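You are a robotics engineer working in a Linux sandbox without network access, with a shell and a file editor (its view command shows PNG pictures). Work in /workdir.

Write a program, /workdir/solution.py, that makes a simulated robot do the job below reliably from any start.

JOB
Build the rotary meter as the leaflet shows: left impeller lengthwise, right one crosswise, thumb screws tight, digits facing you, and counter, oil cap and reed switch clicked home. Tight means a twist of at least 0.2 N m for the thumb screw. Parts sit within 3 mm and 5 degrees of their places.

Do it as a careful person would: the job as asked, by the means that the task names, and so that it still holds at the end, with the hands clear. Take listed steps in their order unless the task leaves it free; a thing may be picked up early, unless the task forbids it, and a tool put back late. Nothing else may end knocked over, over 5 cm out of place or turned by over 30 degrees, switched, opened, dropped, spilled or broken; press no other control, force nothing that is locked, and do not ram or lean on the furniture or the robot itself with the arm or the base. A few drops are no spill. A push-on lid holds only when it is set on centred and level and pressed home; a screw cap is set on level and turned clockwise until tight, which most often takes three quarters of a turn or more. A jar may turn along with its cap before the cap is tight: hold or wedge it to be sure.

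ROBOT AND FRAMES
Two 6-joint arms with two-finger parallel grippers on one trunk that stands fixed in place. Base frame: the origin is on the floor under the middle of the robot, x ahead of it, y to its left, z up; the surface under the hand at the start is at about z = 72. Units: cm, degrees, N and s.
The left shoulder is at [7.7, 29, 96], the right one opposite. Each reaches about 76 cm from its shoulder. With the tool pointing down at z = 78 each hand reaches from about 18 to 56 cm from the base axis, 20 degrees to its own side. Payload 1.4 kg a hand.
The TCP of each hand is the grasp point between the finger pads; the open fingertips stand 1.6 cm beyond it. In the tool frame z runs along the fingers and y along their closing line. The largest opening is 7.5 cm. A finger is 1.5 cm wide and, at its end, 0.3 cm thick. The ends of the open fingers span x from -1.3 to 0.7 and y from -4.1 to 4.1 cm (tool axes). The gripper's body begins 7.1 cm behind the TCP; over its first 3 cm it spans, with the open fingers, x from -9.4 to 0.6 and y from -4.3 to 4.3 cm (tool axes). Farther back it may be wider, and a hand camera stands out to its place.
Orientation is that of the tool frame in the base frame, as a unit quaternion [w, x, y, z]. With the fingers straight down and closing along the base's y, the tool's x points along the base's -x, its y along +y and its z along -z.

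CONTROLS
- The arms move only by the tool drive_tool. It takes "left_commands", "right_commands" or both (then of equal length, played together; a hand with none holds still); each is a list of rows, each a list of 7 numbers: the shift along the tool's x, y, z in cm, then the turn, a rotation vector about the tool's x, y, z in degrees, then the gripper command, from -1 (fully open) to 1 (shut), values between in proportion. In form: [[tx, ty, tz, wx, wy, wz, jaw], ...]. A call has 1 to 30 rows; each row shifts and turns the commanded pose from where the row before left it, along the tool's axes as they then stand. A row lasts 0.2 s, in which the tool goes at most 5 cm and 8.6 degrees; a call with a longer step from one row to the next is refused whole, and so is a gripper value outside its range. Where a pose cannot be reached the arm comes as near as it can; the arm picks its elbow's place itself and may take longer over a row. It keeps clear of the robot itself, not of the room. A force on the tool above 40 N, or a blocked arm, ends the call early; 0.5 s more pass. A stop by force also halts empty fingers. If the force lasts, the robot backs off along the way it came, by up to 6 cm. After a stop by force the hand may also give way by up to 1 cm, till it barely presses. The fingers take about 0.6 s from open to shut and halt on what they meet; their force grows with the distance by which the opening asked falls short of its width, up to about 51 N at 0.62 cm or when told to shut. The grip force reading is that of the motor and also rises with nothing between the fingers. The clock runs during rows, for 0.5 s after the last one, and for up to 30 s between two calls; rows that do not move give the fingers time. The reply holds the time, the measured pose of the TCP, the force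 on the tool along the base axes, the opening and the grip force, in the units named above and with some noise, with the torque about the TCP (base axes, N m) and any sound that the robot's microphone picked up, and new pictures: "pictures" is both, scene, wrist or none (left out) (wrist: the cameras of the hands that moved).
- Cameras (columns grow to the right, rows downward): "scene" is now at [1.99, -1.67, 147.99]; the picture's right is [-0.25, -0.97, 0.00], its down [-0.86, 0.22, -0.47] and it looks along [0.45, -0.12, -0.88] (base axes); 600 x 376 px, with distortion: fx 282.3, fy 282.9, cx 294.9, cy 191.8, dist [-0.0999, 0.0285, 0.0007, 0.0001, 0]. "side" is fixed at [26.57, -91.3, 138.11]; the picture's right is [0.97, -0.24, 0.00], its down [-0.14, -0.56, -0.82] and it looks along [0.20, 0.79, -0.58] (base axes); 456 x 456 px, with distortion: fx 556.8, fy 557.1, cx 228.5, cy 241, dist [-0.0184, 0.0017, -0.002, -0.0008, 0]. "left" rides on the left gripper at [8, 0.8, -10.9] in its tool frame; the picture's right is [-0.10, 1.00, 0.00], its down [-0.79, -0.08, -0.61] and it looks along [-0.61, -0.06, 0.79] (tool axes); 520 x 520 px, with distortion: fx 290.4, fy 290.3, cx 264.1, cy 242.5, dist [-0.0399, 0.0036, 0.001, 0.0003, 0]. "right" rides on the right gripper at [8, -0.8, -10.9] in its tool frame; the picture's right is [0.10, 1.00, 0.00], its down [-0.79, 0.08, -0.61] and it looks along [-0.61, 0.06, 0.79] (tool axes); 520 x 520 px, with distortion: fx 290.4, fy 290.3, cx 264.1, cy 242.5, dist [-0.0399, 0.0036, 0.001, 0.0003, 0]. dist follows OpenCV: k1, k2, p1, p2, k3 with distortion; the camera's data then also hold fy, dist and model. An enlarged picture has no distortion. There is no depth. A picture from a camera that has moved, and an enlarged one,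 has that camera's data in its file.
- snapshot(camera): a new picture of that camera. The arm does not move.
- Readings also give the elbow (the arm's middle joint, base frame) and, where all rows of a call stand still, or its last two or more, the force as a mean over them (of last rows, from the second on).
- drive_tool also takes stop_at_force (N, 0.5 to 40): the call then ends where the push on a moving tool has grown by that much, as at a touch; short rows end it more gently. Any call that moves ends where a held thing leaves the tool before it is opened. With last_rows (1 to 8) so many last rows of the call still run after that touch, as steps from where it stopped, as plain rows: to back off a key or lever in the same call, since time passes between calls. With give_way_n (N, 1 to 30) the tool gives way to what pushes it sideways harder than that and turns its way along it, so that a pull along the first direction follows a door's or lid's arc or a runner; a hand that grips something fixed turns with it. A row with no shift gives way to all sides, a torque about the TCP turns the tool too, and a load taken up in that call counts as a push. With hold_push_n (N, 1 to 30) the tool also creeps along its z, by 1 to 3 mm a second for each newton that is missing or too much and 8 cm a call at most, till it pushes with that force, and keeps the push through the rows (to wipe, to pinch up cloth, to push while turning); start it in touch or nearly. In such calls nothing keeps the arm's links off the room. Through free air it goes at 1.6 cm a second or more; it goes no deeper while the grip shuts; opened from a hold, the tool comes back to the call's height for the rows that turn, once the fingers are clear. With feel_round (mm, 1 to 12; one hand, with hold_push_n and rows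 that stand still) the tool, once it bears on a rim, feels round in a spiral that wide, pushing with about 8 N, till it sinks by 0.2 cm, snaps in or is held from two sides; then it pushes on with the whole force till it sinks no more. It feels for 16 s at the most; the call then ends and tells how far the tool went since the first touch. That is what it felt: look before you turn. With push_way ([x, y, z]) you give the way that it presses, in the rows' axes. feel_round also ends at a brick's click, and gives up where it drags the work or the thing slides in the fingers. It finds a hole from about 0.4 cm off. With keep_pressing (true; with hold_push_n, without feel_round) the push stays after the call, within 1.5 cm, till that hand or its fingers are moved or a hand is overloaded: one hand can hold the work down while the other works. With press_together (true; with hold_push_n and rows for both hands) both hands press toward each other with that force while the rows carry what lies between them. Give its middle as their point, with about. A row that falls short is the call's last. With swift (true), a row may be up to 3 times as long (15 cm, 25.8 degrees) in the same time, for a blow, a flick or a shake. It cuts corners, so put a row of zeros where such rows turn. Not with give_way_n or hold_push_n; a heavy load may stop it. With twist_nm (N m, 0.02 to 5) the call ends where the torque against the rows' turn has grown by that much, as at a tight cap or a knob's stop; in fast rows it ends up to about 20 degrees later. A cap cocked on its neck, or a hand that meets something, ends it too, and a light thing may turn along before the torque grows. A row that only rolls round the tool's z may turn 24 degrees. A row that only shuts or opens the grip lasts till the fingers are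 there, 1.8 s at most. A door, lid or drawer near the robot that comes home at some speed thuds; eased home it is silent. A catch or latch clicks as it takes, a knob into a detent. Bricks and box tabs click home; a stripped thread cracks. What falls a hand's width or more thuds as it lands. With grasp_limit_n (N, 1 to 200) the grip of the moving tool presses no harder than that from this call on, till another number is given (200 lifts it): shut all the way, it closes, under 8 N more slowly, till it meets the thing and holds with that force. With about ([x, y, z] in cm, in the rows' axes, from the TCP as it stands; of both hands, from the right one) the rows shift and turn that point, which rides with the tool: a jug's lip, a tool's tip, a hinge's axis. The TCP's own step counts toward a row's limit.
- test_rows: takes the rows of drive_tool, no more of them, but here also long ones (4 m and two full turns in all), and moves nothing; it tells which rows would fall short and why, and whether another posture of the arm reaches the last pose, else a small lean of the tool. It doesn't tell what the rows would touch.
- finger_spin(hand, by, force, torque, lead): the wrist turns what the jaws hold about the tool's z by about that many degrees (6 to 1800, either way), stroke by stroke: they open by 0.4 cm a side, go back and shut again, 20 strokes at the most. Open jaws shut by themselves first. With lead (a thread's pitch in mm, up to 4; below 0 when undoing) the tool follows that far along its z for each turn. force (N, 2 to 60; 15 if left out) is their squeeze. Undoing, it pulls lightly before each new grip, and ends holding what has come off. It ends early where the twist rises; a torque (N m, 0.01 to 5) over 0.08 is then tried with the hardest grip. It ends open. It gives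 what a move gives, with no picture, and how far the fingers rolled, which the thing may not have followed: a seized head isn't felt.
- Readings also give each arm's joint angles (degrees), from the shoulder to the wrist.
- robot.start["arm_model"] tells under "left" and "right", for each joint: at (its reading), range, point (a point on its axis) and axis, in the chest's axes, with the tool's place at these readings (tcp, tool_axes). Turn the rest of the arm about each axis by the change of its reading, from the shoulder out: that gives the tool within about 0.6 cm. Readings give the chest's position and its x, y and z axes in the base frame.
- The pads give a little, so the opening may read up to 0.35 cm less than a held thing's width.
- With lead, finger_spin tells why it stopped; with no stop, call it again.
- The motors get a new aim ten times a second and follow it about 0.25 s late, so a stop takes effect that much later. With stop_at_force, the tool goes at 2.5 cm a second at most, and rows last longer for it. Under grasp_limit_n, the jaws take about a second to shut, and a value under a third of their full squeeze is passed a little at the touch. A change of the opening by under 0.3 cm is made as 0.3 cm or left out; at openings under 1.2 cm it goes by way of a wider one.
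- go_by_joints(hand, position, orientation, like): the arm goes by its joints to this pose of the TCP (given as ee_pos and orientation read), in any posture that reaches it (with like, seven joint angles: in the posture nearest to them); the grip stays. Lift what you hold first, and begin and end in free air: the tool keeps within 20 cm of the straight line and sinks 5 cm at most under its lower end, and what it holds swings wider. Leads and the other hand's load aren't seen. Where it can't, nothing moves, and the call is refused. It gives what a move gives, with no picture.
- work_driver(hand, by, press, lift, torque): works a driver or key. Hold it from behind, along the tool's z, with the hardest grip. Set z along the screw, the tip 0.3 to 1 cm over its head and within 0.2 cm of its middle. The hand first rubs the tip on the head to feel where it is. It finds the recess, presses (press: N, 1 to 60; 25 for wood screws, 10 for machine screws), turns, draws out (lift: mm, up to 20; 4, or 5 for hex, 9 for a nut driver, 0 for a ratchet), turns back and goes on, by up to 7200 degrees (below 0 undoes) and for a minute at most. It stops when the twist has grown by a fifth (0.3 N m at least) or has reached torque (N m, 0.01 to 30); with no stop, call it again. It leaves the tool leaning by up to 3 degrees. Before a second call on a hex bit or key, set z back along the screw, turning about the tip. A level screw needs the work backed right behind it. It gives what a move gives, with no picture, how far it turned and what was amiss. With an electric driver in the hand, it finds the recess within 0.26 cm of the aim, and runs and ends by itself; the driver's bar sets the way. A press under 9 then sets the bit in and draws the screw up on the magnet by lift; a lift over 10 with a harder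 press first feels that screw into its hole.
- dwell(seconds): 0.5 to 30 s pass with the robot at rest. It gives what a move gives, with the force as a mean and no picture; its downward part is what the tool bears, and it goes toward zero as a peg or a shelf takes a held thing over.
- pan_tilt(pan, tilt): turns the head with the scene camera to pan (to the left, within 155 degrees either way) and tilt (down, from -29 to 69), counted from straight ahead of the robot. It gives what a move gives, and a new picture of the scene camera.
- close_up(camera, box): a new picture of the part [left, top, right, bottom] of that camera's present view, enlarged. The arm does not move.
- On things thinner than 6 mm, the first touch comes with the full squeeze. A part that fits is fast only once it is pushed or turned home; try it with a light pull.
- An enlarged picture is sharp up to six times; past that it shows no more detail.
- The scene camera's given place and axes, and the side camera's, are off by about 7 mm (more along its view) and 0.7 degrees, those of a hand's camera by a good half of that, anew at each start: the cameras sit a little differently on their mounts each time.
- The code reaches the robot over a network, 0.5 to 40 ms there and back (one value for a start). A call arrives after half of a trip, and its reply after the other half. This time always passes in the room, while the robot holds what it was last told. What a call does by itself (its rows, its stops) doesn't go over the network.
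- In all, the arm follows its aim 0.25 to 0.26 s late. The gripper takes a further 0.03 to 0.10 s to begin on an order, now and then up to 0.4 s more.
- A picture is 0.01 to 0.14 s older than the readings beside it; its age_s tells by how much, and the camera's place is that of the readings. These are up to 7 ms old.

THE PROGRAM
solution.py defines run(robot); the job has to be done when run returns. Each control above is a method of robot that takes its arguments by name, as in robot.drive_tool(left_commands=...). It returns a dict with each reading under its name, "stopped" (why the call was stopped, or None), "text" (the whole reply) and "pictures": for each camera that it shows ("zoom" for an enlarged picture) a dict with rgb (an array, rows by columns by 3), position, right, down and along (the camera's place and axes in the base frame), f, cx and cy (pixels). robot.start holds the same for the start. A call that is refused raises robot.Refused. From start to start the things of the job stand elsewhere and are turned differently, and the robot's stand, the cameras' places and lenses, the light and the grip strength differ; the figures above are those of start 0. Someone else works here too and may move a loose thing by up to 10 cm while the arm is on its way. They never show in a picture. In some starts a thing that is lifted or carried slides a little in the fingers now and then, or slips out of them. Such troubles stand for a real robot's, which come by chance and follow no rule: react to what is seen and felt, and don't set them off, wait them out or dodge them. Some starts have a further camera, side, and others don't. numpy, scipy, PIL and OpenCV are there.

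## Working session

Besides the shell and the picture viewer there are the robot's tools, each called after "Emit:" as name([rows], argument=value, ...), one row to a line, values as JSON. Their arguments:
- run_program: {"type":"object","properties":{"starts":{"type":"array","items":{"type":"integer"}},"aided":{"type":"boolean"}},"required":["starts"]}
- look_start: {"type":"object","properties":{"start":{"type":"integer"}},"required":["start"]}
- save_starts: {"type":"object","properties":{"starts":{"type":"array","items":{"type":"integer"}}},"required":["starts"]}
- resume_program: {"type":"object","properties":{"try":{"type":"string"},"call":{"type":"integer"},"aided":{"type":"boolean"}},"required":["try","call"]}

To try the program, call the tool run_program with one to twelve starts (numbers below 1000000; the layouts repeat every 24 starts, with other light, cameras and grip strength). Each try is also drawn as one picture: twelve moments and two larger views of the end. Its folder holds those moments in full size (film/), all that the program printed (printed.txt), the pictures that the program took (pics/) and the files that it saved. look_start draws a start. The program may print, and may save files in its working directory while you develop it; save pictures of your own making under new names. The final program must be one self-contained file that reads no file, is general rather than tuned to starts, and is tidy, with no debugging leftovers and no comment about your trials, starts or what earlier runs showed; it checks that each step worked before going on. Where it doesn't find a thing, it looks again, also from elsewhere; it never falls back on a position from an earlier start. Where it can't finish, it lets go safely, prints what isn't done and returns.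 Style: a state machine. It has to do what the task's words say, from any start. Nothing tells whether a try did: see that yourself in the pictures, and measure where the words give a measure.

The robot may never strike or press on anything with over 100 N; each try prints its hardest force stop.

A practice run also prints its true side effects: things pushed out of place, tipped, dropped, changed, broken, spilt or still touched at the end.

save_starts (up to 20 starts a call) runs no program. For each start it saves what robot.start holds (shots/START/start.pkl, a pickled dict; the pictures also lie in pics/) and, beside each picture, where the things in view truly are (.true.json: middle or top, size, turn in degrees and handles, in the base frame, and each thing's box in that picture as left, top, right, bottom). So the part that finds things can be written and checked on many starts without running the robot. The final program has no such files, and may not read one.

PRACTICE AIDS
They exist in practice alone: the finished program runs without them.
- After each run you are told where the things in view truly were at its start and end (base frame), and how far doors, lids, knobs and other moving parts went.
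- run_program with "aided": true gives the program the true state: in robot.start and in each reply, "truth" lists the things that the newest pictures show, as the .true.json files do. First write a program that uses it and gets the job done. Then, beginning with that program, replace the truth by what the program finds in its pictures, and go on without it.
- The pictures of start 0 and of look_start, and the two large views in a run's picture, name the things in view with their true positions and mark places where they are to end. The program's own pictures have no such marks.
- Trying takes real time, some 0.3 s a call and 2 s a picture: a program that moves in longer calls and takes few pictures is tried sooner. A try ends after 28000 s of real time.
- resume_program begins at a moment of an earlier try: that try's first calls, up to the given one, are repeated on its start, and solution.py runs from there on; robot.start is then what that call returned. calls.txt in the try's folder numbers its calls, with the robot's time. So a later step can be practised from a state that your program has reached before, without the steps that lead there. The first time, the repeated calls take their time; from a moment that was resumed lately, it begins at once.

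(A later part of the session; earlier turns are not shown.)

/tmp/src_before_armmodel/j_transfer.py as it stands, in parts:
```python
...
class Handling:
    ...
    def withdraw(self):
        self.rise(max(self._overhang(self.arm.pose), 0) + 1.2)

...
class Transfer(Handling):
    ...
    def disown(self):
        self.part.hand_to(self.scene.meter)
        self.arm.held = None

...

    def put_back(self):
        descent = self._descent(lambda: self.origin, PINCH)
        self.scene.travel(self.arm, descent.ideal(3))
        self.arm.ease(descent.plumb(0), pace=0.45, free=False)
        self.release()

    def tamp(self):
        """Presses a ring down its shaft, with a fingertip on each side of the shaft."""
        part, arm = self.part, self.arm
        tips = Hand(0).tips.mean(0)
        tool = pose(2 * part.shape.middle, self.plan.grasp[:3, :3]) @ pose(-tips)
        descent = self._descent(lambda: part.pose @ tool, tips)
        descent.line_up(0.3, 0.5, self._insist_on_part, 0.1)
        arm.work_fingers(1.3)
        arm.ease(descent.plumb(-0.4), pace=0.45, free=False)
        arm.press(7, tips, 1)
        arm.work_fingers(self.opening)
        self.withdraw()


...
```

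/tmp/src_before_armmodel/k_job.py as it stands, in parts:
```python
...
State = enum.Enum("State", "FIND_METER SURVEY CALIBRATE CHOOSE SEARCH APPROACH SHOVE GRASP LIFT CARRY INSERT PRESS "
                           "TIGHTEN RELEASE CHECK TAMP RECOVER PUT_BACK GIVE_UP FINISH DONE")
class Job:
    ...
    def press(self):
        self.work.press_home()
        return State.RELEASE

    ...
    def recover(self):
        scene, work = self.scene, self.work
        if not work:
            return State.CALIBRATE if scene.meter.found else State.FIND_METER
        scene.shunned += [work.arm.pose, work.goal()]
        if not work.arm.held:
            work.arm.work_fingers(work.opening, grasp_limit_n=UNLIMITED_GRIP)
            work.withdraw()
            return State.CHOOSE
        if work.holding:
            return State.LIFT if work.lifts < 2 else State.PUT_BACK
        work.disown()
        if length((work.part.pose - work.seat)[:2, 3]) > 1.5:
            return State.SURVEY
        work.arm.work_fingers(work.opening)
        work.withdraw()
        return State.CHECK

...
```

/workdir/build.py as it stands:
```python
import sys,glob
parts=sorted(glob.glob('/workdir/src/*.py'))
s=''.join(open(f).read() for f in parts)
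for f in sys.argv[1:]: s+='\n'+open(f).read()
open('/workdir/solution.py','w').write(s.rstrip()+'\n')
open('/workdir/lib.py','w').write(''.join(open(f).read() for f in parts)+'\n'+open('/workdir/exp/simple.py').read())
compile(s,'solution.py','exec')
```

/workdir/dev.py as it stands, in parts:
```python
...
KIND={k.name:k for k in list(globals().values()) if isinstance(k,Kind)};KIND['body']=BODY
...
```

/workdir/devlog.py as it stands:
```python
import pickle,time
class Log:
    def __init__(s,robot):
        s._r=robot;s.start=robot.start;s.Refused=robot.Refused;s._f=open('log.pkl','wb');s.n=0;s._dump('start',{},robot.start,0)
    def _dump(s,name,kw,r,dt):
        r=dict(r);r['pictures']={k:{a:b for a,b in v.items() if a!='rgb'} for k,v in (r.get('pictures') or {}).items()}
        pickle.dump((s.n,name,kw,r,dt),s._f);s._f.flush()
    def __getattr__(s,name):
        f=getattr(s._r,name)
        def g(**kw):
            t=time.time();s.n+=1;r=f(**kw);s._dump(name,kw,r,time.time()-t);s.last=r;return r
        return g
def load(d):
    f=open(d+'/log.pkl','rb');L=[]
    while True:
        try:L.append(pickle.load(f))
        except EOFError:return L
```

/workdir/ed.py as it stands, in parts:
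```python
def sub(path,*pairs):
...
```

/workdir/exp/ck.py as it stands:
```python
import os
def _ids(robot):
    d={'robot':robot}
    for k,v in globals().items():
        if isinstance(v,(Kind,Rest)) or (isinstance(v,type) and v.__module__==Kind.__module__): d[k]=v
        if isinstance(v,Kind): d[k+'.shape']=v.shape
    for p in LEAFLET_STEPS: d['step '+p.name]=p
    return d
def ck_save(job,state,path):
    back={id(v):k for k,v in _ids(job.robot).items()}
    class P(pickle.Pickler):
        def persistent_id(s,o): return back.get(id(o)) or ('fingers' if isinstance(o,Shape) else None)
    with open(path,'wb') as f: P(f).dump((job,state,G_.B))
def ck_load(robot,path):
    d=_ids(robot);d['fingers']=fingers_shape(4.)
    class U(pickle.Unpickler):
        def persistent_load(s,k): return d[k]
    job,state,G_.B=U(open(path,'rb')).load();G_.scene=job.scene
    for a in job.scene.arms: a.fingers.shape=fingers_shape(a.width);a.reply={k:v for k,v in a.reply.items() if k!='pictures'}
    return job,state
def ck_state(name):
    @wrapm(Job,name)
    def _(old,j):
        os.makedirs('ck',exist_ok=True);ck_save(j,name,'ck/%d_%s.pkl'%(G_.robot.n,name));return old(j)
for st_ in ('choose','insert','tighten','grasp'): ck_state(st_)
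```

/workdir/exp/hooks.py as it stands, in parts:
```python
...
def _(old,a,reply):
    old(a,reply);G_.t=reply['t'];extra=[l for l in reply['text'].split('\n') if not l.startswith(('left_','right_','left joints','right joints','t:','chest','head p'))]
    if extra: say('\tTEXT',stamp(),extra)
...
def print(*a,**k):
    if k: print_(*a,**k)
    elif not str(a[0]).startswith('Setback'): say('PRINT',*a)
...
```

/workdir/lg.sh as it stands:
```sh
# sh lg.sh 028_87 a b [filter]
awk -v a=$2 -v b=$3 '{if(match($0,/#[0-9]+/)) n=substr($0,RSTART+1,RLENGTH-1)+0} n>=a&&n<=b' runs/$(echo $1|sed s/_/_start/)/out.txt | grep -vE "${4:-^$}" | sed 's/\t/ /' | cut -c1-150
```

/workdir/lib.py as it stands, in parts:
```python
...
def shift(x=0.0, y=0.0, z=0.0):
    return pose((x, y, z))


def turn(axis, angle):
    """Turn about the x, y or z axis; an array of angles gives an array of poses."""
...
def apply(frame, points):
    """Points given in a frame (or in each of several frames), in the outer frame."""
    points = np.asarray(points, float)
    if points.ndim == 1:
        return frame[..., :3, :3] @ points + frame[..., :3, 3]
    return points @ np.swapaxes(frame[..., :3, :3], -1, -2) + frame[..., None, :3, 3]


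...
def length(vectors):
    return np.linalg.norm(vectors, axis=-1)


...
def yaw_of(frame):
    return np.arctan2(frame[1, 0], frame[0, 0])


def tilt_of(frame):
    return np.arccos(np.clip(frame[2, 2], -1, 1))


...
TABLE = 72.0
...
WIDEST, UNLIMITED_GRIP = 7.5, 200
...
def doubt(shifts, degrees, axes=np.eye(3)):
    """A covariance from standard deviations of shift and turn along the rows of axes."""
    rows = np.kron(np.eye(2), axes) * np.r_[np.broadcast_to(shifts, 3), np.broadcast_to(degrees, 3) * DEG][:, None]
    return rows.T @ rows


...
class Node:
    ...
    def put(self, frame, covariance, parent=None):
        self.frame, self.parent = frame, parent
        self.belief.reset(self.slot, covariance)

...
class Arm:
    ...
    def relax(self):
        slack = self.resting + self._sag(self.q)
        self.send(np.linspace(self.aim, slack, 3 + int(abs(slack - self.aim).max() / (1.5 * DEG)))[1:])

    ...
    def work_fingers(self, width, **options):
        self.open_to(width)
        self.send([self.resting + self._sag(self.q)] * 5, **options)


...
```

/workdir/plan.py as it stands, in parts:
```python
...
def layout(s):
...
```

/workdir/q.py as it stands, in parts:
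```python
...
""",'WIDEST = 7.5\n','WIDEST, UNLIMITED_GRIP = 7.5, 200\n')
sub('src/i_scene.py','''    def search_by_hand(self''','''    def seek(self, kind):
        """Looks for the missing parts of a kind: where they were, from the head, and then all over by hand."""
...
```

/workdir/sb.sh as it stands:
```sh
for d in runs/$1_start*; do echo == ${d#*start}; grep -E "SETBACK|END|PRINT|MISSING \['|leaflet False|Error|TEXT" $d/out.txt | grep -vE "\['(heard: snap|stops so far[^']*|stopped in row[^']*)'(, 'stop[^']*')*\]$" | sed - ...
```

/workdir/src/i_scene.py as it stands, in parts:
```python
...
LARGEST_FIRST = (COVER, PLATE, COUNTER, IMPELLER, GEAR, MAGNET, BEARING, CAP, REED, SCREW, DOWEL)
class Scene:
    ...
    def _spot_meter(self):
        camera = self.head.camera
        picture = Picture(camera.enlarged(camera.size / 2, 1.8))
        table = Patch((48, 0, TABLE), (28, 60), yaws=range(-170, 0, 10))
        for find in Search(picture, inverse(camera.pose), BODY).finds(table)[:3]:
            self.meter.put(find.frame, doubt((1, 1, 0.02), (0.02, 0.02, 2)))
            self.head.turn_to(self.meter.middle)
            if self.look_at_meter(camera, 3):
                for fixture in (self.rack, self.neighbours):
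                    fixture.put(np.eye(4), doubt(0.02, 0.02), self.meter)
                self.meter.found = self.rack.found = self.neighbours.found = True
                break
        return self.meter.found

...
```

```bash
cd /workdir; sh sb.sh 029; grep -h "^ARM" runs/029*/out.txt; grep -h "stop" runs/029*/out.txt | cut -c1-250; cat > /tmp/su.py <<'EOF'
import sys,re,glob,numpy as np
for r in sys.argv[1:]:
  for d in sorted(glob.glob('/workdir/runs/'+r.replace('_','_start')+'*')):
    v=[(float(m[1]),*map(float,m[2].split())) for m in re.finditer(r'#\d+ [lr] (?:body|cover) m\S+ n\d+ s(\S+) \[(.*?)\]',open(d+'/out.txt').read())][4:]
    v=np.array(v);e=np.linalg.norm(v[:,1:4],axis=1);print(d[14:],len(v),'s 50/90/max',np.percentile(v[:,0],[50,90,100]).round(1),'e',np.percentile(e,[50,90,100]).round(2))
EOF
cp /tmp/su.py su.py; ./py su.py 028_85 028_87 029
```

```text
== 85
#253 t410 the right ball bearing does not sit right
#259 t422 the right arm was stopped: r2: the force on the tool passed its limit at 40 N
END #577 t932 cpu 157
== 87
#192 t304 the head plate has to be taken anew
#269 t418 the left ball bearing does not sit right
#427 t658 the gear cover has to be taken anew
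#531 t874 the thumb screw has to be taken anew
END #666 t1123 cpu 235
ARM left [-0.3 0.4 -0.68 4.19 1.43 2.19] [-0.03 0.02 -0.06] [46.64 -15.38 71.95] 0.52
ARM right [-0.22 -0.15 0.58 4.07 1.65 -1.79] [0.03 -0.06 0.03] [46.64 -15.38 71.95] 0.52
ARM left [-0.14 0.56 -0.33 3.61 1.11 3.02] [-0.07 0.03 0.04] [46.76 -15.52 71.94] 0.49
ARM right [-0.46 -0.71 0.33 4.94 1.14 -1.43] [0.06 -0.08 0.12] [46.76 -15.52 71.94] 0.49
ARM left [-0.4 0.7 -0.4 -0.87 0.76 0.24] [-0.04 -0.08 -0.04] [41.27 -5.56 71.91] 0.51
ARM right [0.04 0.55 -0.07 -3.63 0.53 -2.84] [-0. 0.08 -0.05] [41.27 -5.56 71.91] 0.51
ARM left [-0.02 1.32 -0.64 -1.25 0.67 0.28] [-0.02 0.12 -0.1 ] [41.51 -5.55 71.91] 0.51
ARM right [-0.07 0.72 0.69 -4.85 0.6 -3.15] [-0.04 -0.12 0. ] [41.51 -5.55 71.91] 0.51
	TEXT #259 t422 ['stops so far: 1, the hardest at 40 N', 'stopped in row 2 (right hand): the force on the tool passed its limit at 40 N (the readings are from after the stop); the commanded pose is now the measured one']
SETBACK #259 t422 the right arm was stopped: stopped in row 2 (right hand): the force on the tool passed its limit at 40 N (the readings are from after the stop); the commanded pose is now the measured one
	TEXT #260 t424 ['stops so far: 1, the hardest at 40 N']
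	TEXT #261 t424 ['stops so far: 1, the hardest at 40 N']
	TEXT #262 t426 ['stops so far: 1, the hardest at 40 N']
	TEXT #263 t430 ['stops so far: 1, the hardest at 40 N']
	TEXT #264 t434 ['stops so far: 1, the hardest at 40 N']
	TEXT #266 t436 ['stops so far: 1, the hardest at 40 N']
	TEXT #267 t438 ['stops so far: 1, the hardest at 40 N']
	TEXT #269 t440 ['stops so far: 1, the hardest at 40 N']
	TEXT #271 t442 ['stops so far: 1, the hardest at 40 N']
	TEXT #272 t443 ['stops so far: 1, the hardest at 40 N']
	TEXT #273 t444 ['stops so far: 1, the hardest at 40 N']
	TEXT #275 t446 ['stops so far: 1, the hardest at 40 N']
	TEXT #276 t448 ['stops so far: 1, the hardest at 40 N']
	TEXT #277 t449 ['stops so far: 1, the hardest at 40 N']
	TEXT #278 t451 ['stops so far: 1, the hardest at 40 N']
	TEXT #279 t454 ['stops so far: 1, the hardest at 40 N']
	TEXT #281 t459 ['stops so far: 1, the hardest at 40 N']
	TEXT #284 t462 ['stops so far: 1, the hardest at 40 N']
	TEXT #287 t464 ['stops so far: 1, the hardest at 40 N']
	TEXT #288 t467 ['stops so far: 1, the hardest at 40 N']
	TEXT #289 t468 ['stops so far: 1, the hardest at 40 N']
	TEXT #290 t469 ['stops so far: 1, the hardest at 40 N']
	TEXT #291 t471 ['stops so far: 1, the hardest at 40 N']
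	TEXT #294 t474 ['stops so far: 1, the hardest at 40 N']
	TEXT #295 t478 ['stops so far: 1, the hardest at 40 N']
	TEXT #297 t482 ['stops so far: 1, the hardest at 40 N']
	TEXT #299 t484 ['stops so far: 1, the hardest at 40 N']
	TEXT #300 t486 ['stops so far: 1, the hardest at 40 N']
	TEXT #301 t487 ['stops so far: 1, the hardest at 40 N']
	TEXT #302 t488 ['stops so far: 1, the hardest at 40 N']
	TEXT #304 t490 ['stops so far: 1, the hardest at 40 N']
	TEXT #305 t492 ['stops so far: 1, the hardest at 40 N']
	TEXT #306 t494 ['stops so far: 1, the hardest at 40 N']
	TEXT #307 t495 ['stops so far: 1, the hardest at 40 N']
	TEXT #308 t498 ['stops so far: 1, the hardest at 40 N']
	TEXT #310 t504 ['stops so far: 1, the hardest at 40 N']
	TEXT #313 t507 ['stops so far: 1, the hardest at 40 N']
	TEXT #316 t509 ['stops so far: 1, the hardest at 40 N']
	TEXT #319 t512 ['stops so far: 1, the hardest at 40 N']
	TEXT #320 t514 ['stops so far: 1, the hardest at 40 N']
	TEXT #321 t516 ['stops so far: 1, the hardest at 40 N']
	TEXT #322 t517 ['stops so far: 1, the hardest at 40 N']
	TEXT #323 t519 ['stops so far: 1, the hardest at 40 N']
	TEXT #326 t522 ['stops so far: 1, the hardest at 40 N']
	TEXT #327 t528 ['stops so far: 1, the hardest at 40 N']
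	TEXT #328 t530 ['stops so far: 1, the hardest at 40 N']
	TEXT #330 t534 ['stops so far: 1, the hardest at 40 N']
	TEXT #332 t536 ['stops so far: 1, the hardest at 40 N']
	TEXT #333 t537 ['stops so far: 1, the hardest at 40 N']
	TEXT #334 t538 ['stops so far: 1, the hardest at 40 N']
	TEXT #335 t540 ['stops so far: 1, the hardest at 40 N']
	TEXT #337 t542 ['stops so far: 1, the hardest at 40 N']
	TEXT #338 t546 ['stops so far: 1, the hardest at 40 N']
	TEXT #340 t551 ['stops so far: 1, the hardest at 40 N']
	TEXT #343 t554 ['stops so far: 1, the hardest at 40 N']
	TEXT #346 t556 ['stops so far: 1, the hardest at 40 N']
	TEXT #347 t559 ['stops so far: 1, the hardest at 40 N']
	TEXT #348 t560 ['stops so far: 1, the hardest at 40 N']
	TEXT #349 t562 ['stops so far: 1, the hardest at 40 N']
	TEXT #350 t564 ['stops so far: 1, the hardest at 40 N']
	TEXT #353 t567 ['stops so far: 1, the hardest at 40 N']
	TEXT #354 t573 ['stops so far: 1, the hardest at 40 N']
	TEXT #355 t576 ['stops so far: 1, the hardest at 40 N']
	TEXT #357 t578 ['stops so far: 1, the hardest at 40 N']
	TEXT #359 t581 ['stops so far: 1, the hardest at 40 N']
	TEXT #361 t583 ['stops so far: 1, the hardest at 40 N']
	TEXT #362 t584 ['stops so far: 1, the hardest at 40 N']
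	TEXT #364 t586 ['stops so far: 1, the hardest at 40 N']
	TEXT #365 t587 ['stops so far: 1, the hardest at 40 N']
	TEXT #366 t589 ['stops so far: 1, the hardest at 40 N']
	TEXT #367 t592 ['stops so far: 1, the hardest at 40 N']
	TEXT #369 t596 ['stops so far: 1, the hardest at 40 N']
	TEXT #372 t599 ['stops so far: 1, the hardest at 40 N']
	TEXT #375 t600 ['stops so far: 1, the hardest at 40 N']
	TEXT #376 t602 ['stops so far: 1, the hardest at 40 N']
	TEXT #377 t603 ['stops so far: 1, the hardest at 40 N']
	TEXT #378 t604 ['stops so far: 1, the hardest at 40 N']
	TEXT #381 t607 ['stops so far: 1, the hardest at 40 N']
	TEXT #382 t608 ['stops so far: 1, the hardest at 40 N']
	TEXT #383 t610 ['stops so far: 1, the hardest at 40 N']
	TEXT #384 t611 ['stops so far: 1, the hardest at 40 N']
	TEXT #385 t613 ['stops so far: 1, the hardest at 40 N']
	TEXT #388 t615 ['stops so far: 1, the hardest at 40 N']
	TEXT #389 t621 ['stops so far: 1, the hardest at 40 N']
	TEXT #390 t622 ['stops so far: 1, the hardest at 40 N']
	TEXT #392 t624 ['stops so far: 1, the hardest at 40 N']
	TEXT #394 t628 ['stops so far: 1, the hardest at 40 N']
	TEXT #396 t630 ['stops so far: 1, the hardest at 40 N']
	TEXT #397 t632 ['stops so far: 1, the hardest at 40 N']
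	TEXT #398 t635 ['stops so far: 1, the hardest at 40 N']
	TEXT #400 t639 ['stops so far: 1, the hardest at 40 N']
	TEXT #403 t642 ['stops so far: 1, the hardest at 40 N']
	TEXT #406 t644 ['stops so far: 1, the hardest at 40 N']
	TEXT #407 t646 ['stops so far: 1, the hardest at 40 N']
	TEXT #410 t648 ['stops so far: 1, the hardest at 40 N']
	TEXT #411 t649 ['stops so far: 1, the hardest at 40 N']
	TEXT #412 t652 ['stops so far: 1, the hardest at 40 N']
	TEXT #413 t653 ['stops so far: 1, the hardest at 40 N']
	TEXT #416 t656 ['stops so far: 1, the hardest at 40 N']
	TEXT #417 t657 ['stops so far: 1, the hardest at 40 N']
	TEXT #418 t658 ['stops so far: 1, the hardest at 40 N']
	TEXT #419 t661 ['stops so far: 1, the hardest at 40 N']
	TEXT #422 t668 ['stops so far: 1, the hardest at 40 N']
	TEXT #423 t673 ['stops so far: 1, the hardest at 40 N']
	TEXT #425 t689 ['stops so far: 1, the hardest at 40 N']
	TEXT #426 t690 ['stops so far: 1, the hardest at 40 N']
	TEXT #427 t696 ['stops so far: 1, the hardest at 40 N']
	TEXT #429 t698 ['stops so far: 1, the hardest at 40 N']
	TEXT #430 t701 ['stops so far: 1, the hardest at 40 N']
	TEXT #432 t702 ['stops so far: 1, the hardest at 40 N']
	TEXT #433 t704 ['stops so far: 1, the hardest at 40 N']
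	TEXT #435 t706 ['stops so far: 1, the hardest at 40 N']
	TEXT #436 t707 ['stops so far: 1, the hardest at 40 N']
	TEXT #437 t710 ['stops so far: 1, the hardest at 40 N']
	TEXT #439 t713 ['stops so far: 1, the hardest at 40 N']
	TEXT #442 t716 ['stops so far: 1, the hardest at 40 N']
	TEXT #445 t718 ['stops so far: 1, the hardest at 40 N']
	TEXT #446 t722 ['stops so far: 1, the hardest at 40 N']
	TEXT #447 t723 ['stops so far: 1, the hardest at 40 N']
	TEXT #448 t725 ['stops so far: 1, the hardest at 40 N']
	TEXT #449 t727 ['stops so far: 1, the hardest at 40 N']
	TEXT #452 t735 ['stops so far: 1, the hardest at 40 N']
	TEXT #453 t736 ['stops so far: 1, the hardest at 40 N']
	TEXT #454 t742 ['stops so far: 1, the hardest at 40 N']
	TEXT #456 t746 ['stops so far: 1, the hardest at 40 N']
	TEXT #457 t748 ['stops so far: 1, the hardest at 40 N']
	TEXT #459 t751 ['stops so far: 1, the hardest at 40 N']
	TEXT #461 t753 ['stops so far: 1, the hardest at 40 N']
	TEXT #462 t755 ['stops so far: 1, the hardest at 40 N']
	TEXT #464 t762 ['stops so far: 1, the hardest at 40 N']
	TEXT #465 t764 ['stops so far: 1, the hardest at 40 N']
	TEXT #468 t766 ['stops so far: 1, the hardest at 40 N']
	TEXT #471 t768 ['stops so far: 1, the hardest at 40 N']
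	TEXT #472 t770 ['stops so far: 1, the hardest at 40 N']
	TEXT #475 t772 ['stops so far: 1, the hardest at 40 N']
	TEXT #476 t776 ['stops so far: 1, the hardest at 40 N']
	TEXT #477 t781 ['stops so far: 1, the hardest at 40 N']
	TEXT #478 t782 ['stops so far: 1, the hardest at 40 N']
	TEXT #479 t784 ['stops so far: 1, the hardest at 40 N']
	TEXT #480 t786 ['stops so far: 1, the hardest at 40 N']
	TEXT #483 t793 ['stops so far: 1, the hardest at 40 N']
	TEXT #484 t795 ['stops so far: 1, the hardest at 40 N']
	TEXT #485 t796 ['stops so far: 1, the hardest at 40 N']
	TEXT #486 t800 ['stops so far: 1, the hardest at 40 N']
	TEXT #488 t803 ['stops so far: 1, the hardest at 40 N']
	TEXT #490 t805 ['stops so far: 1, the hardest at 40 N']
	TEXT #491 t806 ['stops so far: 1, the hardest at 40 N']
	TEXT #493 t808 ['stops so far: 1, the hardest at 40 N']
	TEXT #494 t809 ['stops so far: 1, the hardest at 40 N']
	TEXT #495 t811 ['stops so far: 1, the hardest at 40 N']
	TEXT #496 t814 ['stops so far: 1, the hardest at 40 N']
	TEXT #498 t819 ['stops so far: 1, the hardest at 40 N']
	TEXT #501 t822 ['stops so far: 1, the hardest at 40 N']
	TEXT #504 t824 ['stops so far: 1, the hardest at 40 N']
	TEXT #507 t826 ['stops so far: 1, the hardest at 40 N']
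	TEXT #510 t828 ['stops so far: 1, the hardest at 40 N']
	TEXT #511 t830 ['heard: snap', 'stops so far: 1, the hardest at 40 N']
	TEXT #512 t832 ['stops so far: 1, the hardest at 40 N']
	TEXT #513 t834 ['stops so far: 1, the hardest at 40 N']
	TEXT #514 t836 ['stops so far: 1, the hardest at 40 N']
	TEXT #517 t838 ['stops so far: 1, the hardest at 40 N']
	TEXT #518 t845 ['stops so far: 1, the hardest at 40 N']
	TEXT #519 t848 ['stops so far: 1, the hardest at 40 N']
	TEXT #521 t852 ['stops so far: 1, the hardest at 40 N']
	TEXT #523 t854 ['stops so far: 1, the hardest at 40 N']
	TEXT #524 t855 ['stops so far: 1, the hardest at 40 N']
	TEXT #525 t857 ['stops so far: 1, the hardest at 40 N']
	TEXT #526 t858 ['stops so far: 1, the hardest at 40 N']
	TEXT #527 t862 ['stops so far: 1, the hardest at 40 N']
	TEXT #529 t867 ['stops so far: 1, the hardest at 40 N']
	TEXT #532 t869 ['stops so far: 1, the hardest at 40 N']
	TEXT #535 t871 ['stops so far: 1, the hardest at 40 N']
	TEXT #536 t873 ['stops so far: 1, the hardest at 40 N']
	TEXT #537 t874 ['stops so far: 1, the hardest at 40 N']
	TEXT #538 t875 ['stops so far: 1, the hardest at 40 N']
	TEXT #541 t878 ['stops so far: 1, the hardest at 40 N']
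	TEXT #542 t880 ['heard: snap', 'stops so far: 1, the hardest at 40 N']
	TEXT #543 t881 ['stops so far: 1, the hardest at 40 N']
	TEXT #544 t882 ['stops so far: 1, the hardest at 40 N']
	TEXT #545 t885 ['stops so far: 1, the hardest at 40 N']
	TEXT #548 t888 ['stops so far: 1, the hardest at 40 N']
	TEXT #549 t893 ['stops so far: 1, the hardest at 40 N']
	TEXT #551 t895 ['stops so far: 1, the hardest at 40 N']
	TEXT #553 t898 ['stops so far: 1, the hardest at 40 N']
	TEXT #555 t900 ['stops so far: 1, the hardest at 40 N']
	TEXT #556 t901 ['stops so far: 1, the hardest at 40 N']
	TEXT #557 t902 ['stops so far: 1, the hardest at 40 N']
	TEXT #559 t904 ['stops so far: 1, the hardest at 40 N']
	TEXT #560 t906 ['stops so far: 1, the hardest at 40 N']
	TEXT #561 t908 ['stops so far: 1, the hardest at 40 N']
	TEXT #563 t913 ['stops so far: 1, the hardest at 40 N']
	TEXT #566 t915 ['stops so far: 1, the hardest at 40 N']
	TEXT #569 t918 ['stops so far: 1, the hardest at 40 N']
	TEXT #570 t919 ['stops so far: 1, the hardest at 40 N']
	TEXT #571 t921 ['heard: snap', 'stops so far: 1, the hardest at 40 N']
	TEXT #572 t923 ['stops so far: 1, the hardest at 40 N']
	TEXT #573 t924 ['stops so far: 1, the hardest at 40 N']
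	TEXT #574 t927 ['stops so far: 1, the hardest at 40 N']
	TEXT #577 t932 ['stops so far: 1, the hardest at 40 N']
028_start85 96 s 50/90/max [1.5 2.8 4. ] e [0.09 0.23 0.85]
028_start87 96 s 50/90/max [1.4 2.6 4. ] e [0.1  0.22 0.54]
029_start85 75 s 50/90/max [1.2 1.8 3.6] e [0.08 0.17 0.46]
029_start87 96 s 50/90/max [1.4 2.4 3.6] e [0.11 0.22 0.49]
```

```bash
cd /workdir && sed -i "s/'chest','head p'))/'chest','head p','stops so'))/" exp/hooks.py && sed -i '/TEXT.*\[.stops so far[^,]*, the hardest at [0-9]* N.\]$/d' runs/029_start85/out.txt; sh lg.sh 029_85 232 268 'body' | cut -c1-210
```

```text
 #234 r bearing m0.92 n248 s2.0 [-0.3 0.12 0.06 0.45 0.87 0.68] 
GRASP #234 t382
 #236 r bearing m0.95 n248 s0.9 [0.02 -0.02 0.07 0.17 0.19 -0.03] 
 trim 0.0 x0 [-0.09 -0.01] [-0.09 -0.01 0.04 -0.37 0.62 0.46] h0.49
LIFT #238 t389
 #240 r bearing m0.88 n210 s0.4 [-0. 0.01 0.04 0.04 0.32 -0.1 ] 
 in hand [0.12 -0.02 0.07 -1.08 0.55 -0.14] w 2.02 TRUE [-17.5 -16.8 2.9] foot 2.4 yaw 11 tilt 1 belief [-17.52 -16.98 2.94] yaw -0 tilt 2
CARRY #240 t391
 #242 r bearing m0.94 n209 s0.2 [0. -0. -0. -0.02 -0.04 0.33] 
 #243 r plate m0.87 n343 s0.5 [-0. 0. 0.02 0.02 0.07 0.02] 
INSERT #243 t398
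 #245 r bearing m0.93 n210 s0.2 [-0. 0. 0. 0.07 0.01 0.01] 
 #246 r plate m0.86 n336 s0.4 [-0.01 0. 0.01 0.04 0.04 0.04] 
 trim 3.8 x0 [0.03 0.01] [0.03 0.01 -0.01 -0.62 1.24 -0.59] h4.48
 = right ball bearing [-0.03 0.08 0.46 0.41 0.58 0.59] TRUE [1.5 0. 7.7] foot 7.1 yaw -98 tilt 1 belief [1.52 -0.03 7.61] yaw -109 tilt 1
PRESS #248 t405
 = right ball bearing [-0. 0.01 0.51 0.28 0.56 0.63] TRUE [1.5 0. 7.7] foot 7.1 yaw -98 tilt 1 belief [1.59 0.01 7.66] yaw -109 tilt 1
RELEASE #249 t406
CHECK #251 t410
 #252 r plate m0.88 n319 s0.4 [-0.01 -0. 0.02 0.05 0.01 0.06] 
 #253 r bearing m0.80 n165 s3.6 [0.02 0.06 0.5 1.02 2.43 0.3 ] 
SETBACK #253 t410 the right ball bearing does not sit right
 = right ball bearing [0.08 0.04 0.38 1.01 2.4 0.29] TRUE [1.6 0. 7.6] foot 7.0 yaw -99 tilt 3 belief [1.56 0.11 7.53] yaw -110 tilt 3
TAMP #253 t410
 #255 r bearing m0.86 n172 s1.4 [-0.07 0.07 0.1 0.05 0.01 0.08] 
 trim 0.3 x0 [-0.02 -0.01] [-0.02 -0.01 0.01 1.91 2.32 0.36] h1.02
 press 7 1 #258 t421 [-0.08 -0.09 -0.17] F [-1.1, -0.2, 10.3]
 TEXT #259 t422 ['stops so far: 1, the hardest at 40 N', 'stopped in row 2 (right hand): the force on the tool passed its limit at 40 N (the readings 
SETBACK #259 t422 the right arm was stopped: stopped in row 2 (right hand): the force on the tool passed its limit at 40 N (the readings are from afte
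RECOVER #259 t422
CHOOSE #262 t426
PLAN ball bearing -> right ball bearing right c4.0 w2.20 pinch [0. 0. 1.2] rel-0 [19. 49. 73. 59. 2. -11.] [12. 39. 93. 49. 0. 83.]
APPROACH #262 t426
 #265 r bearing m0.93 n168 s2.7 [-0.07 -0.09 -0.38 -1.24 -1.67 -0.14] WIDE(0.84) 
GRASP #265 t434
 square x1 [-0.5 -0.34 -0.14]
 #268 r bearing m0.96 n170 s1.6 [0.05 0.1 -0.28 -0.04 -0.13 -0.16] 
 trim 0.5 x0 [0.07 0.09] [0.07 0.09 -0.04 -0.53 -0.39 -0.28] h1.36
```

```bash
cd /workdir && sh lg.sh 029_85 269 297 'body|plate' | cut -c1-180; grep -h -B1 -A1 "bearing does not sit" runs/02[89]*/out.txt | grep "= " | cut -c1-130; echo; grep -h -A1 "^PRESS" runs/02[89]*/out.txt | grep "= .*bearing" | sed 's/.*bearing//;s/belief.*//;s/TRUE.*foot/foot/;s/yaw [-0-9]*//' | head -30
```

```text
 #270 r bearing m0.93 n172 s1.2 [0.1 0.07 -0.2 0.01 -0.08 -0.1 ] 
 trim 0.0 x3 [0.11 0.05] [-0.08 -0.04 0.04 -0.65 -0.32 -0.47] h0.30
 #274 r bearing m0.93 n169 s1.1 [0.1 0.08 -0.13 -0.02 -0.13 -0.03] 
 trim 0.0 x0 [-0.04 -0.01] [-0.04 -0.01 0.02 -0.65 -0.43 -0.49] h0.32
LIFT #278 t451
 #280 r bearing m0.93 n210 s1.3 [0. 0.01 -0.14 0.18 0.24 -0.46] 
 in hand [0.12 0. 0.31 0.47 0.39 0.99] w 2.02 TRUE [1.6 0.1 9.6] foot 9.0 yaw -105 tilt 1 belief [1.57 0.02 9.8 ] yaw -111 tilt 1
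CARRY #280 t454
 #282 r bearing m0.94 n212 s0.5 [0.03 -0.04 -0.07 -0.17 -0.11 -0. ] 
INSERT #283 t459
 #285 r bearing m0.92 n211 s0.3 [0.02 -0.03 -0.05 0.03 0.01 -0.03] 
 trim 3.8 x0 [0.06 0.02] [0.06 0.02 -0.02 0.28 1.37 -0.17] h4.55
 = right ball bearing [-0. -0.08 0.46 -0.79 0.38 0.12] TRUE [1.6 0. 7.6] foot 7.0 yaw 156 tilt 1 belief [1.67 0. 7.61] yaw 150 tilt 0
PRESS #288 t467
 = right ball bearing [-0.01 -0.04 0.52 -0.74 0.42 0.17] TRUE [1.6 0. 7.6] foot 7.0 yaw 156 tilt 1 belief [1.62 -0. 7.67] yaw 150 tilt 0
RELEASE #289 t468
CHECK #291 t471
 #293 r bearing m0.93 n165 s0.4 [-0. 0.01 0.08 0.16 0.21 -0.04] 
 = right ball bearing [0.01 -0. 0.04 0.16 0.21 -0.04] TRUE [1.6 0. 7.2] foot 6.6 yaw 156 tilt 0 belief [1.6 0.01 7.19] yaw 150 tilt 1
CHOOSE #293 t471
PLAN timing gear -> left timing gear right c1.0 w3.10 pinch [0. 0. 1.] rel15 [24. 67. 54. 48. -11. 46.] [22. 35. 96. 36. 7. -26.]
APPROACH #293 t471
 #296 r gear m0.86 n369 s0.8 [0.24 0.08 0.09 0.14 0.05 -0.22] 
GRASP #296 t478
	= right ball bearing [0.08 -0.06 0.36 -2.91 -0.38 0.04] TRUE [1.6 0. 7.6] foot 6.9 yaw -89 tilt 4 belief [1.63 0.07 7.51] yaw -11
	= left ball bearing [0. 0.1 0.4 1.56 2.28 0.25] TRUE [-1.6 0. 7.6] foot 7.0 yaw -95 tilt 3 belief [-1.68 0.02 7.55] yaw 20 tilt 3
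	= right ball bearing [0.01 0.04 0.49 -2.63 -0.19 1.11] TRUE [1.6 0. 7.6] foot 7.0 yaw -77 tilt 3 belief [1.53 0. 7.64] yaw 41 til
	= left ball bearing [0.06 0.03 0.37 -1.31 -0.4 0.99] TRUE [-1.6 0. 7.6] foot 7.1 yaw -49 tilt 2 belief [-1.64 0.05 7.52] yaw -39 
	= right ball bearing [0.08 0.04 0.38 1.01 2.4 0.29] TRUE [1.6 0. 7.6] foot 7.0 yaw -99 tilt 3 belief [1.56 0.11 7.53] yaw -110 ti
	= left ball bearing [0.04 0.04 0.39 0.22 4.13 2.06] TRUE [-1.6 0. 7.6] foot 6.9 yaw 137 tilt 4 belief [-1.63 0.08 7.54] yaw 12 ti

 [0. -0.02 0.49 -0.52 0.48 -0.9 ] foot 7.1  tilt 1 
 [-0.07 0.05 0.41 -0.35 1.02 -0.6 ] foot 7.1  tilt 1 
 [0.04 -0.08 0.5 -0.03 0.7 -0.21] foot 7.1  tilt 0 
 [0.05 0.03 0.38 -0.63 0.66 0.48] foot 7.0  tilt 1 
 [0.03 -0.02 0.35 0.12 0.59 -0.45] foot 7.0  tilt 0 
 [-0.04 -0.08 0.45 -0.36 0.76 -0.62] foot 7.0  tilt 1 
 [0.01 0.03 0.48 -0.45 0.74 0.31] foot 7.0  tilt 1 
 [0.06 0.14 0.53 -0.21 0.57 -0.52] foot 7.1  tilt 0 
 [-0.12 0.07 0.36 -1.02 0.36 -0.86] foot 7.0  tilt 1 
 [-0.09 0.05 0.41 -0.85 0.47 0.18] foot 7.2  tilt 1 
 [-0. 0.01 0.35 -0.89 0.23 -0.41] foot 6.9  tilt 1 
 [-0.02 -0.02 0.42 -0.79 0.89 0.86] foot 7.1  tilt 1 
 [-0.01 -0. 0.46 0.28 0.81 -0.61] foot 7.0  tilt 1 
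 [-0.07 0.02 0.54 -0.32 0.12 -0.31] foot 7.1  tilt 0 
 [0.1 0.05 0.56 0.06 0.27 0.53] foot 7.2  tilt 0 
 [0. -0.07 0.52 -0.18 1.26 1.31] foot 6.6  tilt 0 
 [-0.03 -0.05 0.51 -0.6 0.57 0.35] foot 7.1  tilt 1 
 [0.03 -0. 0.5 -0.98 0.56 -0.07] foot 7.1  tilt 1 
 [-0.07 -0.17 0.32 -0.01 0.53 -0.88] foot 6.9  tilt 0 
 [-0.03 0.03 0.46 -0.56 0.83 0.3 ] foot 7.1  tilt 1 
 [0.06 0.07 0.56 0.28 0.43 -0.18] foot 7.2  tilt 0 
 [-0. 0.01 0.51 0.28 0.56 0.63] foot 7.1  tilt 1 
 [-0.01 -0.04 0.52 -0.74 0.42 0.17] foot 7.0  tilt 1 
 [0.01 -0.08 0.55 -0.72 0.76 0.58] foot 7.1  tilt 1 
 [-0.03 0.01 0.54 -0.16 0.55 0.46] foot 7.1  tilt 0 
```

```bash
cd /workdir && cat > /tmp/e.py <<'EOF'
from ed import sub
sub('src/i_scene.py','''            self.meter.put(find.frame, doubt(''','''            level = shift(*find.frame[:2, 3], TABLE) @ turn("z", yaw_of(find.frame))
            self.meter.put(level, doubt(''')
sub('src/j_transfer.py','''        arm.press(7, tips, 1)
''','''        arm.press(7, tips, 1)
        arm.relax()
''')
sub('src/k_job.py',('        if not work.arm.held:\n','    def put_back'),'''        at_place = isinstance(work, Transfer) and length((work.part.pose - work.seat)[:2, 3]) < 1.5
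        if work.arm.held:
            if work.holding:
                return State.LIFT if work.lifts < 2 else State.PUT_BACK
            work.disown()
            if not at_place:
                return State.SURVEY
        work.arm.work_fingers(work.opening, grasp_limit_n=UNLIMITED_GRIP)
        work.withdraw()
        return State.CHECK if at_place and work.lifts else State.CHOOSE

''')
EOF
PYTHONPATH=/workdir python3 /tmp/e.py; python3 build.py; cat > /tmp/t.py <<'EOF'
from plan import *
for s in range(24):
    B,K,st=layout(s);o=[];dm=[]
    for n,f in K:
        k=KIND[n]
        if k not in LARGEST_FIRST: continue
        c=apply(f,k.shape.middle);sk=apply(f,k.shape.skin)
        d=length(np.maximum(abs(sk[:,:2])-(6.4,2.95),0)).min()
        if tilt_of(f)>.5: o.append('%s(%.0f,%.0f,%.0f)'%(n[:3],*c))
        else: dm.append((round(d,1),n[:6]))
    print(s,B[:2,3].round(),' '.join(o),*min(dm))
EOF
./py /tmp/t.py
```

```text
0 [ 46. -10.] thu(-12,2,2) 5.8 reed s
1 [ 52. -20.] imp(-24,19,1) imp(-6,12,1) thu(-11,1,1) 1.9 gear c
2 [46. -6.] imp(-6,10,1) thu(-29,3,2) 3.5 gear c
3 [ 56. -16.] imp(-6,7,1) 1.5 gear c
4 [ 52. -20.] thu(-11,1,1) 3.6 reed s
5 [46. -6.]  2.3 impell
6 [ 42. -10.] thu(-7,13,1) 1.5 reed s
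7 [ 46. -10.]  1.4 head p
8 [ 52. -16.] thu(-13,4,2) ree(-9,-2,1) 5.9 oil ca
9 [47. 32.] imp(-35,7,3) 0.4 reed s
10 [ 46. -10.] imp(-21,18,1) imp(-8,10,1) ree(-9,14,1) 0.1 gear c
11 [ 46. -20.] thu(-5,-12,1) 2.3 reed s
12 [46.  1.] imp(-34,5,3) thu(-30,0,2) thu(-11,-3,1) 5.1 magnet
13 [ 46. -16.] thu(-32,10,2) 0.6 gear c
14 [ 46. -14.] imp(-20,17,1) thu(-11,4,1) 3.4 gear c
15 [42. -5.] thu(-12,3,2) thu(-30,3,2) ree(-9,-1,1) 3.1 timing
16 [ 42. -12.] thu(-11,3,1) 0.2 gear c
17 [ 47. -21.] imp(-32,9,1) 1.2 reed s
18 [ 47. -15.]  2.4 ball b
19 [ 45. -16.]  4.7 reed s
20 [ 46. -16.] thu(-30,2,1) 1.9 impell
21 [ 46. -12.]  4.3 reed s
22 [ 46. -11.]  0.5 reed s
23 [41. -1.] imp(-24,19,1) 2.9 gear c
```

```bash
cd /workdir && python3 build.py devlog.py exp/simple.py exp/hooks.py exp/ck.py && df -h /workdir | tail -1
```

```text
/dev/vda        252G  5.9G   76G   8% /
```

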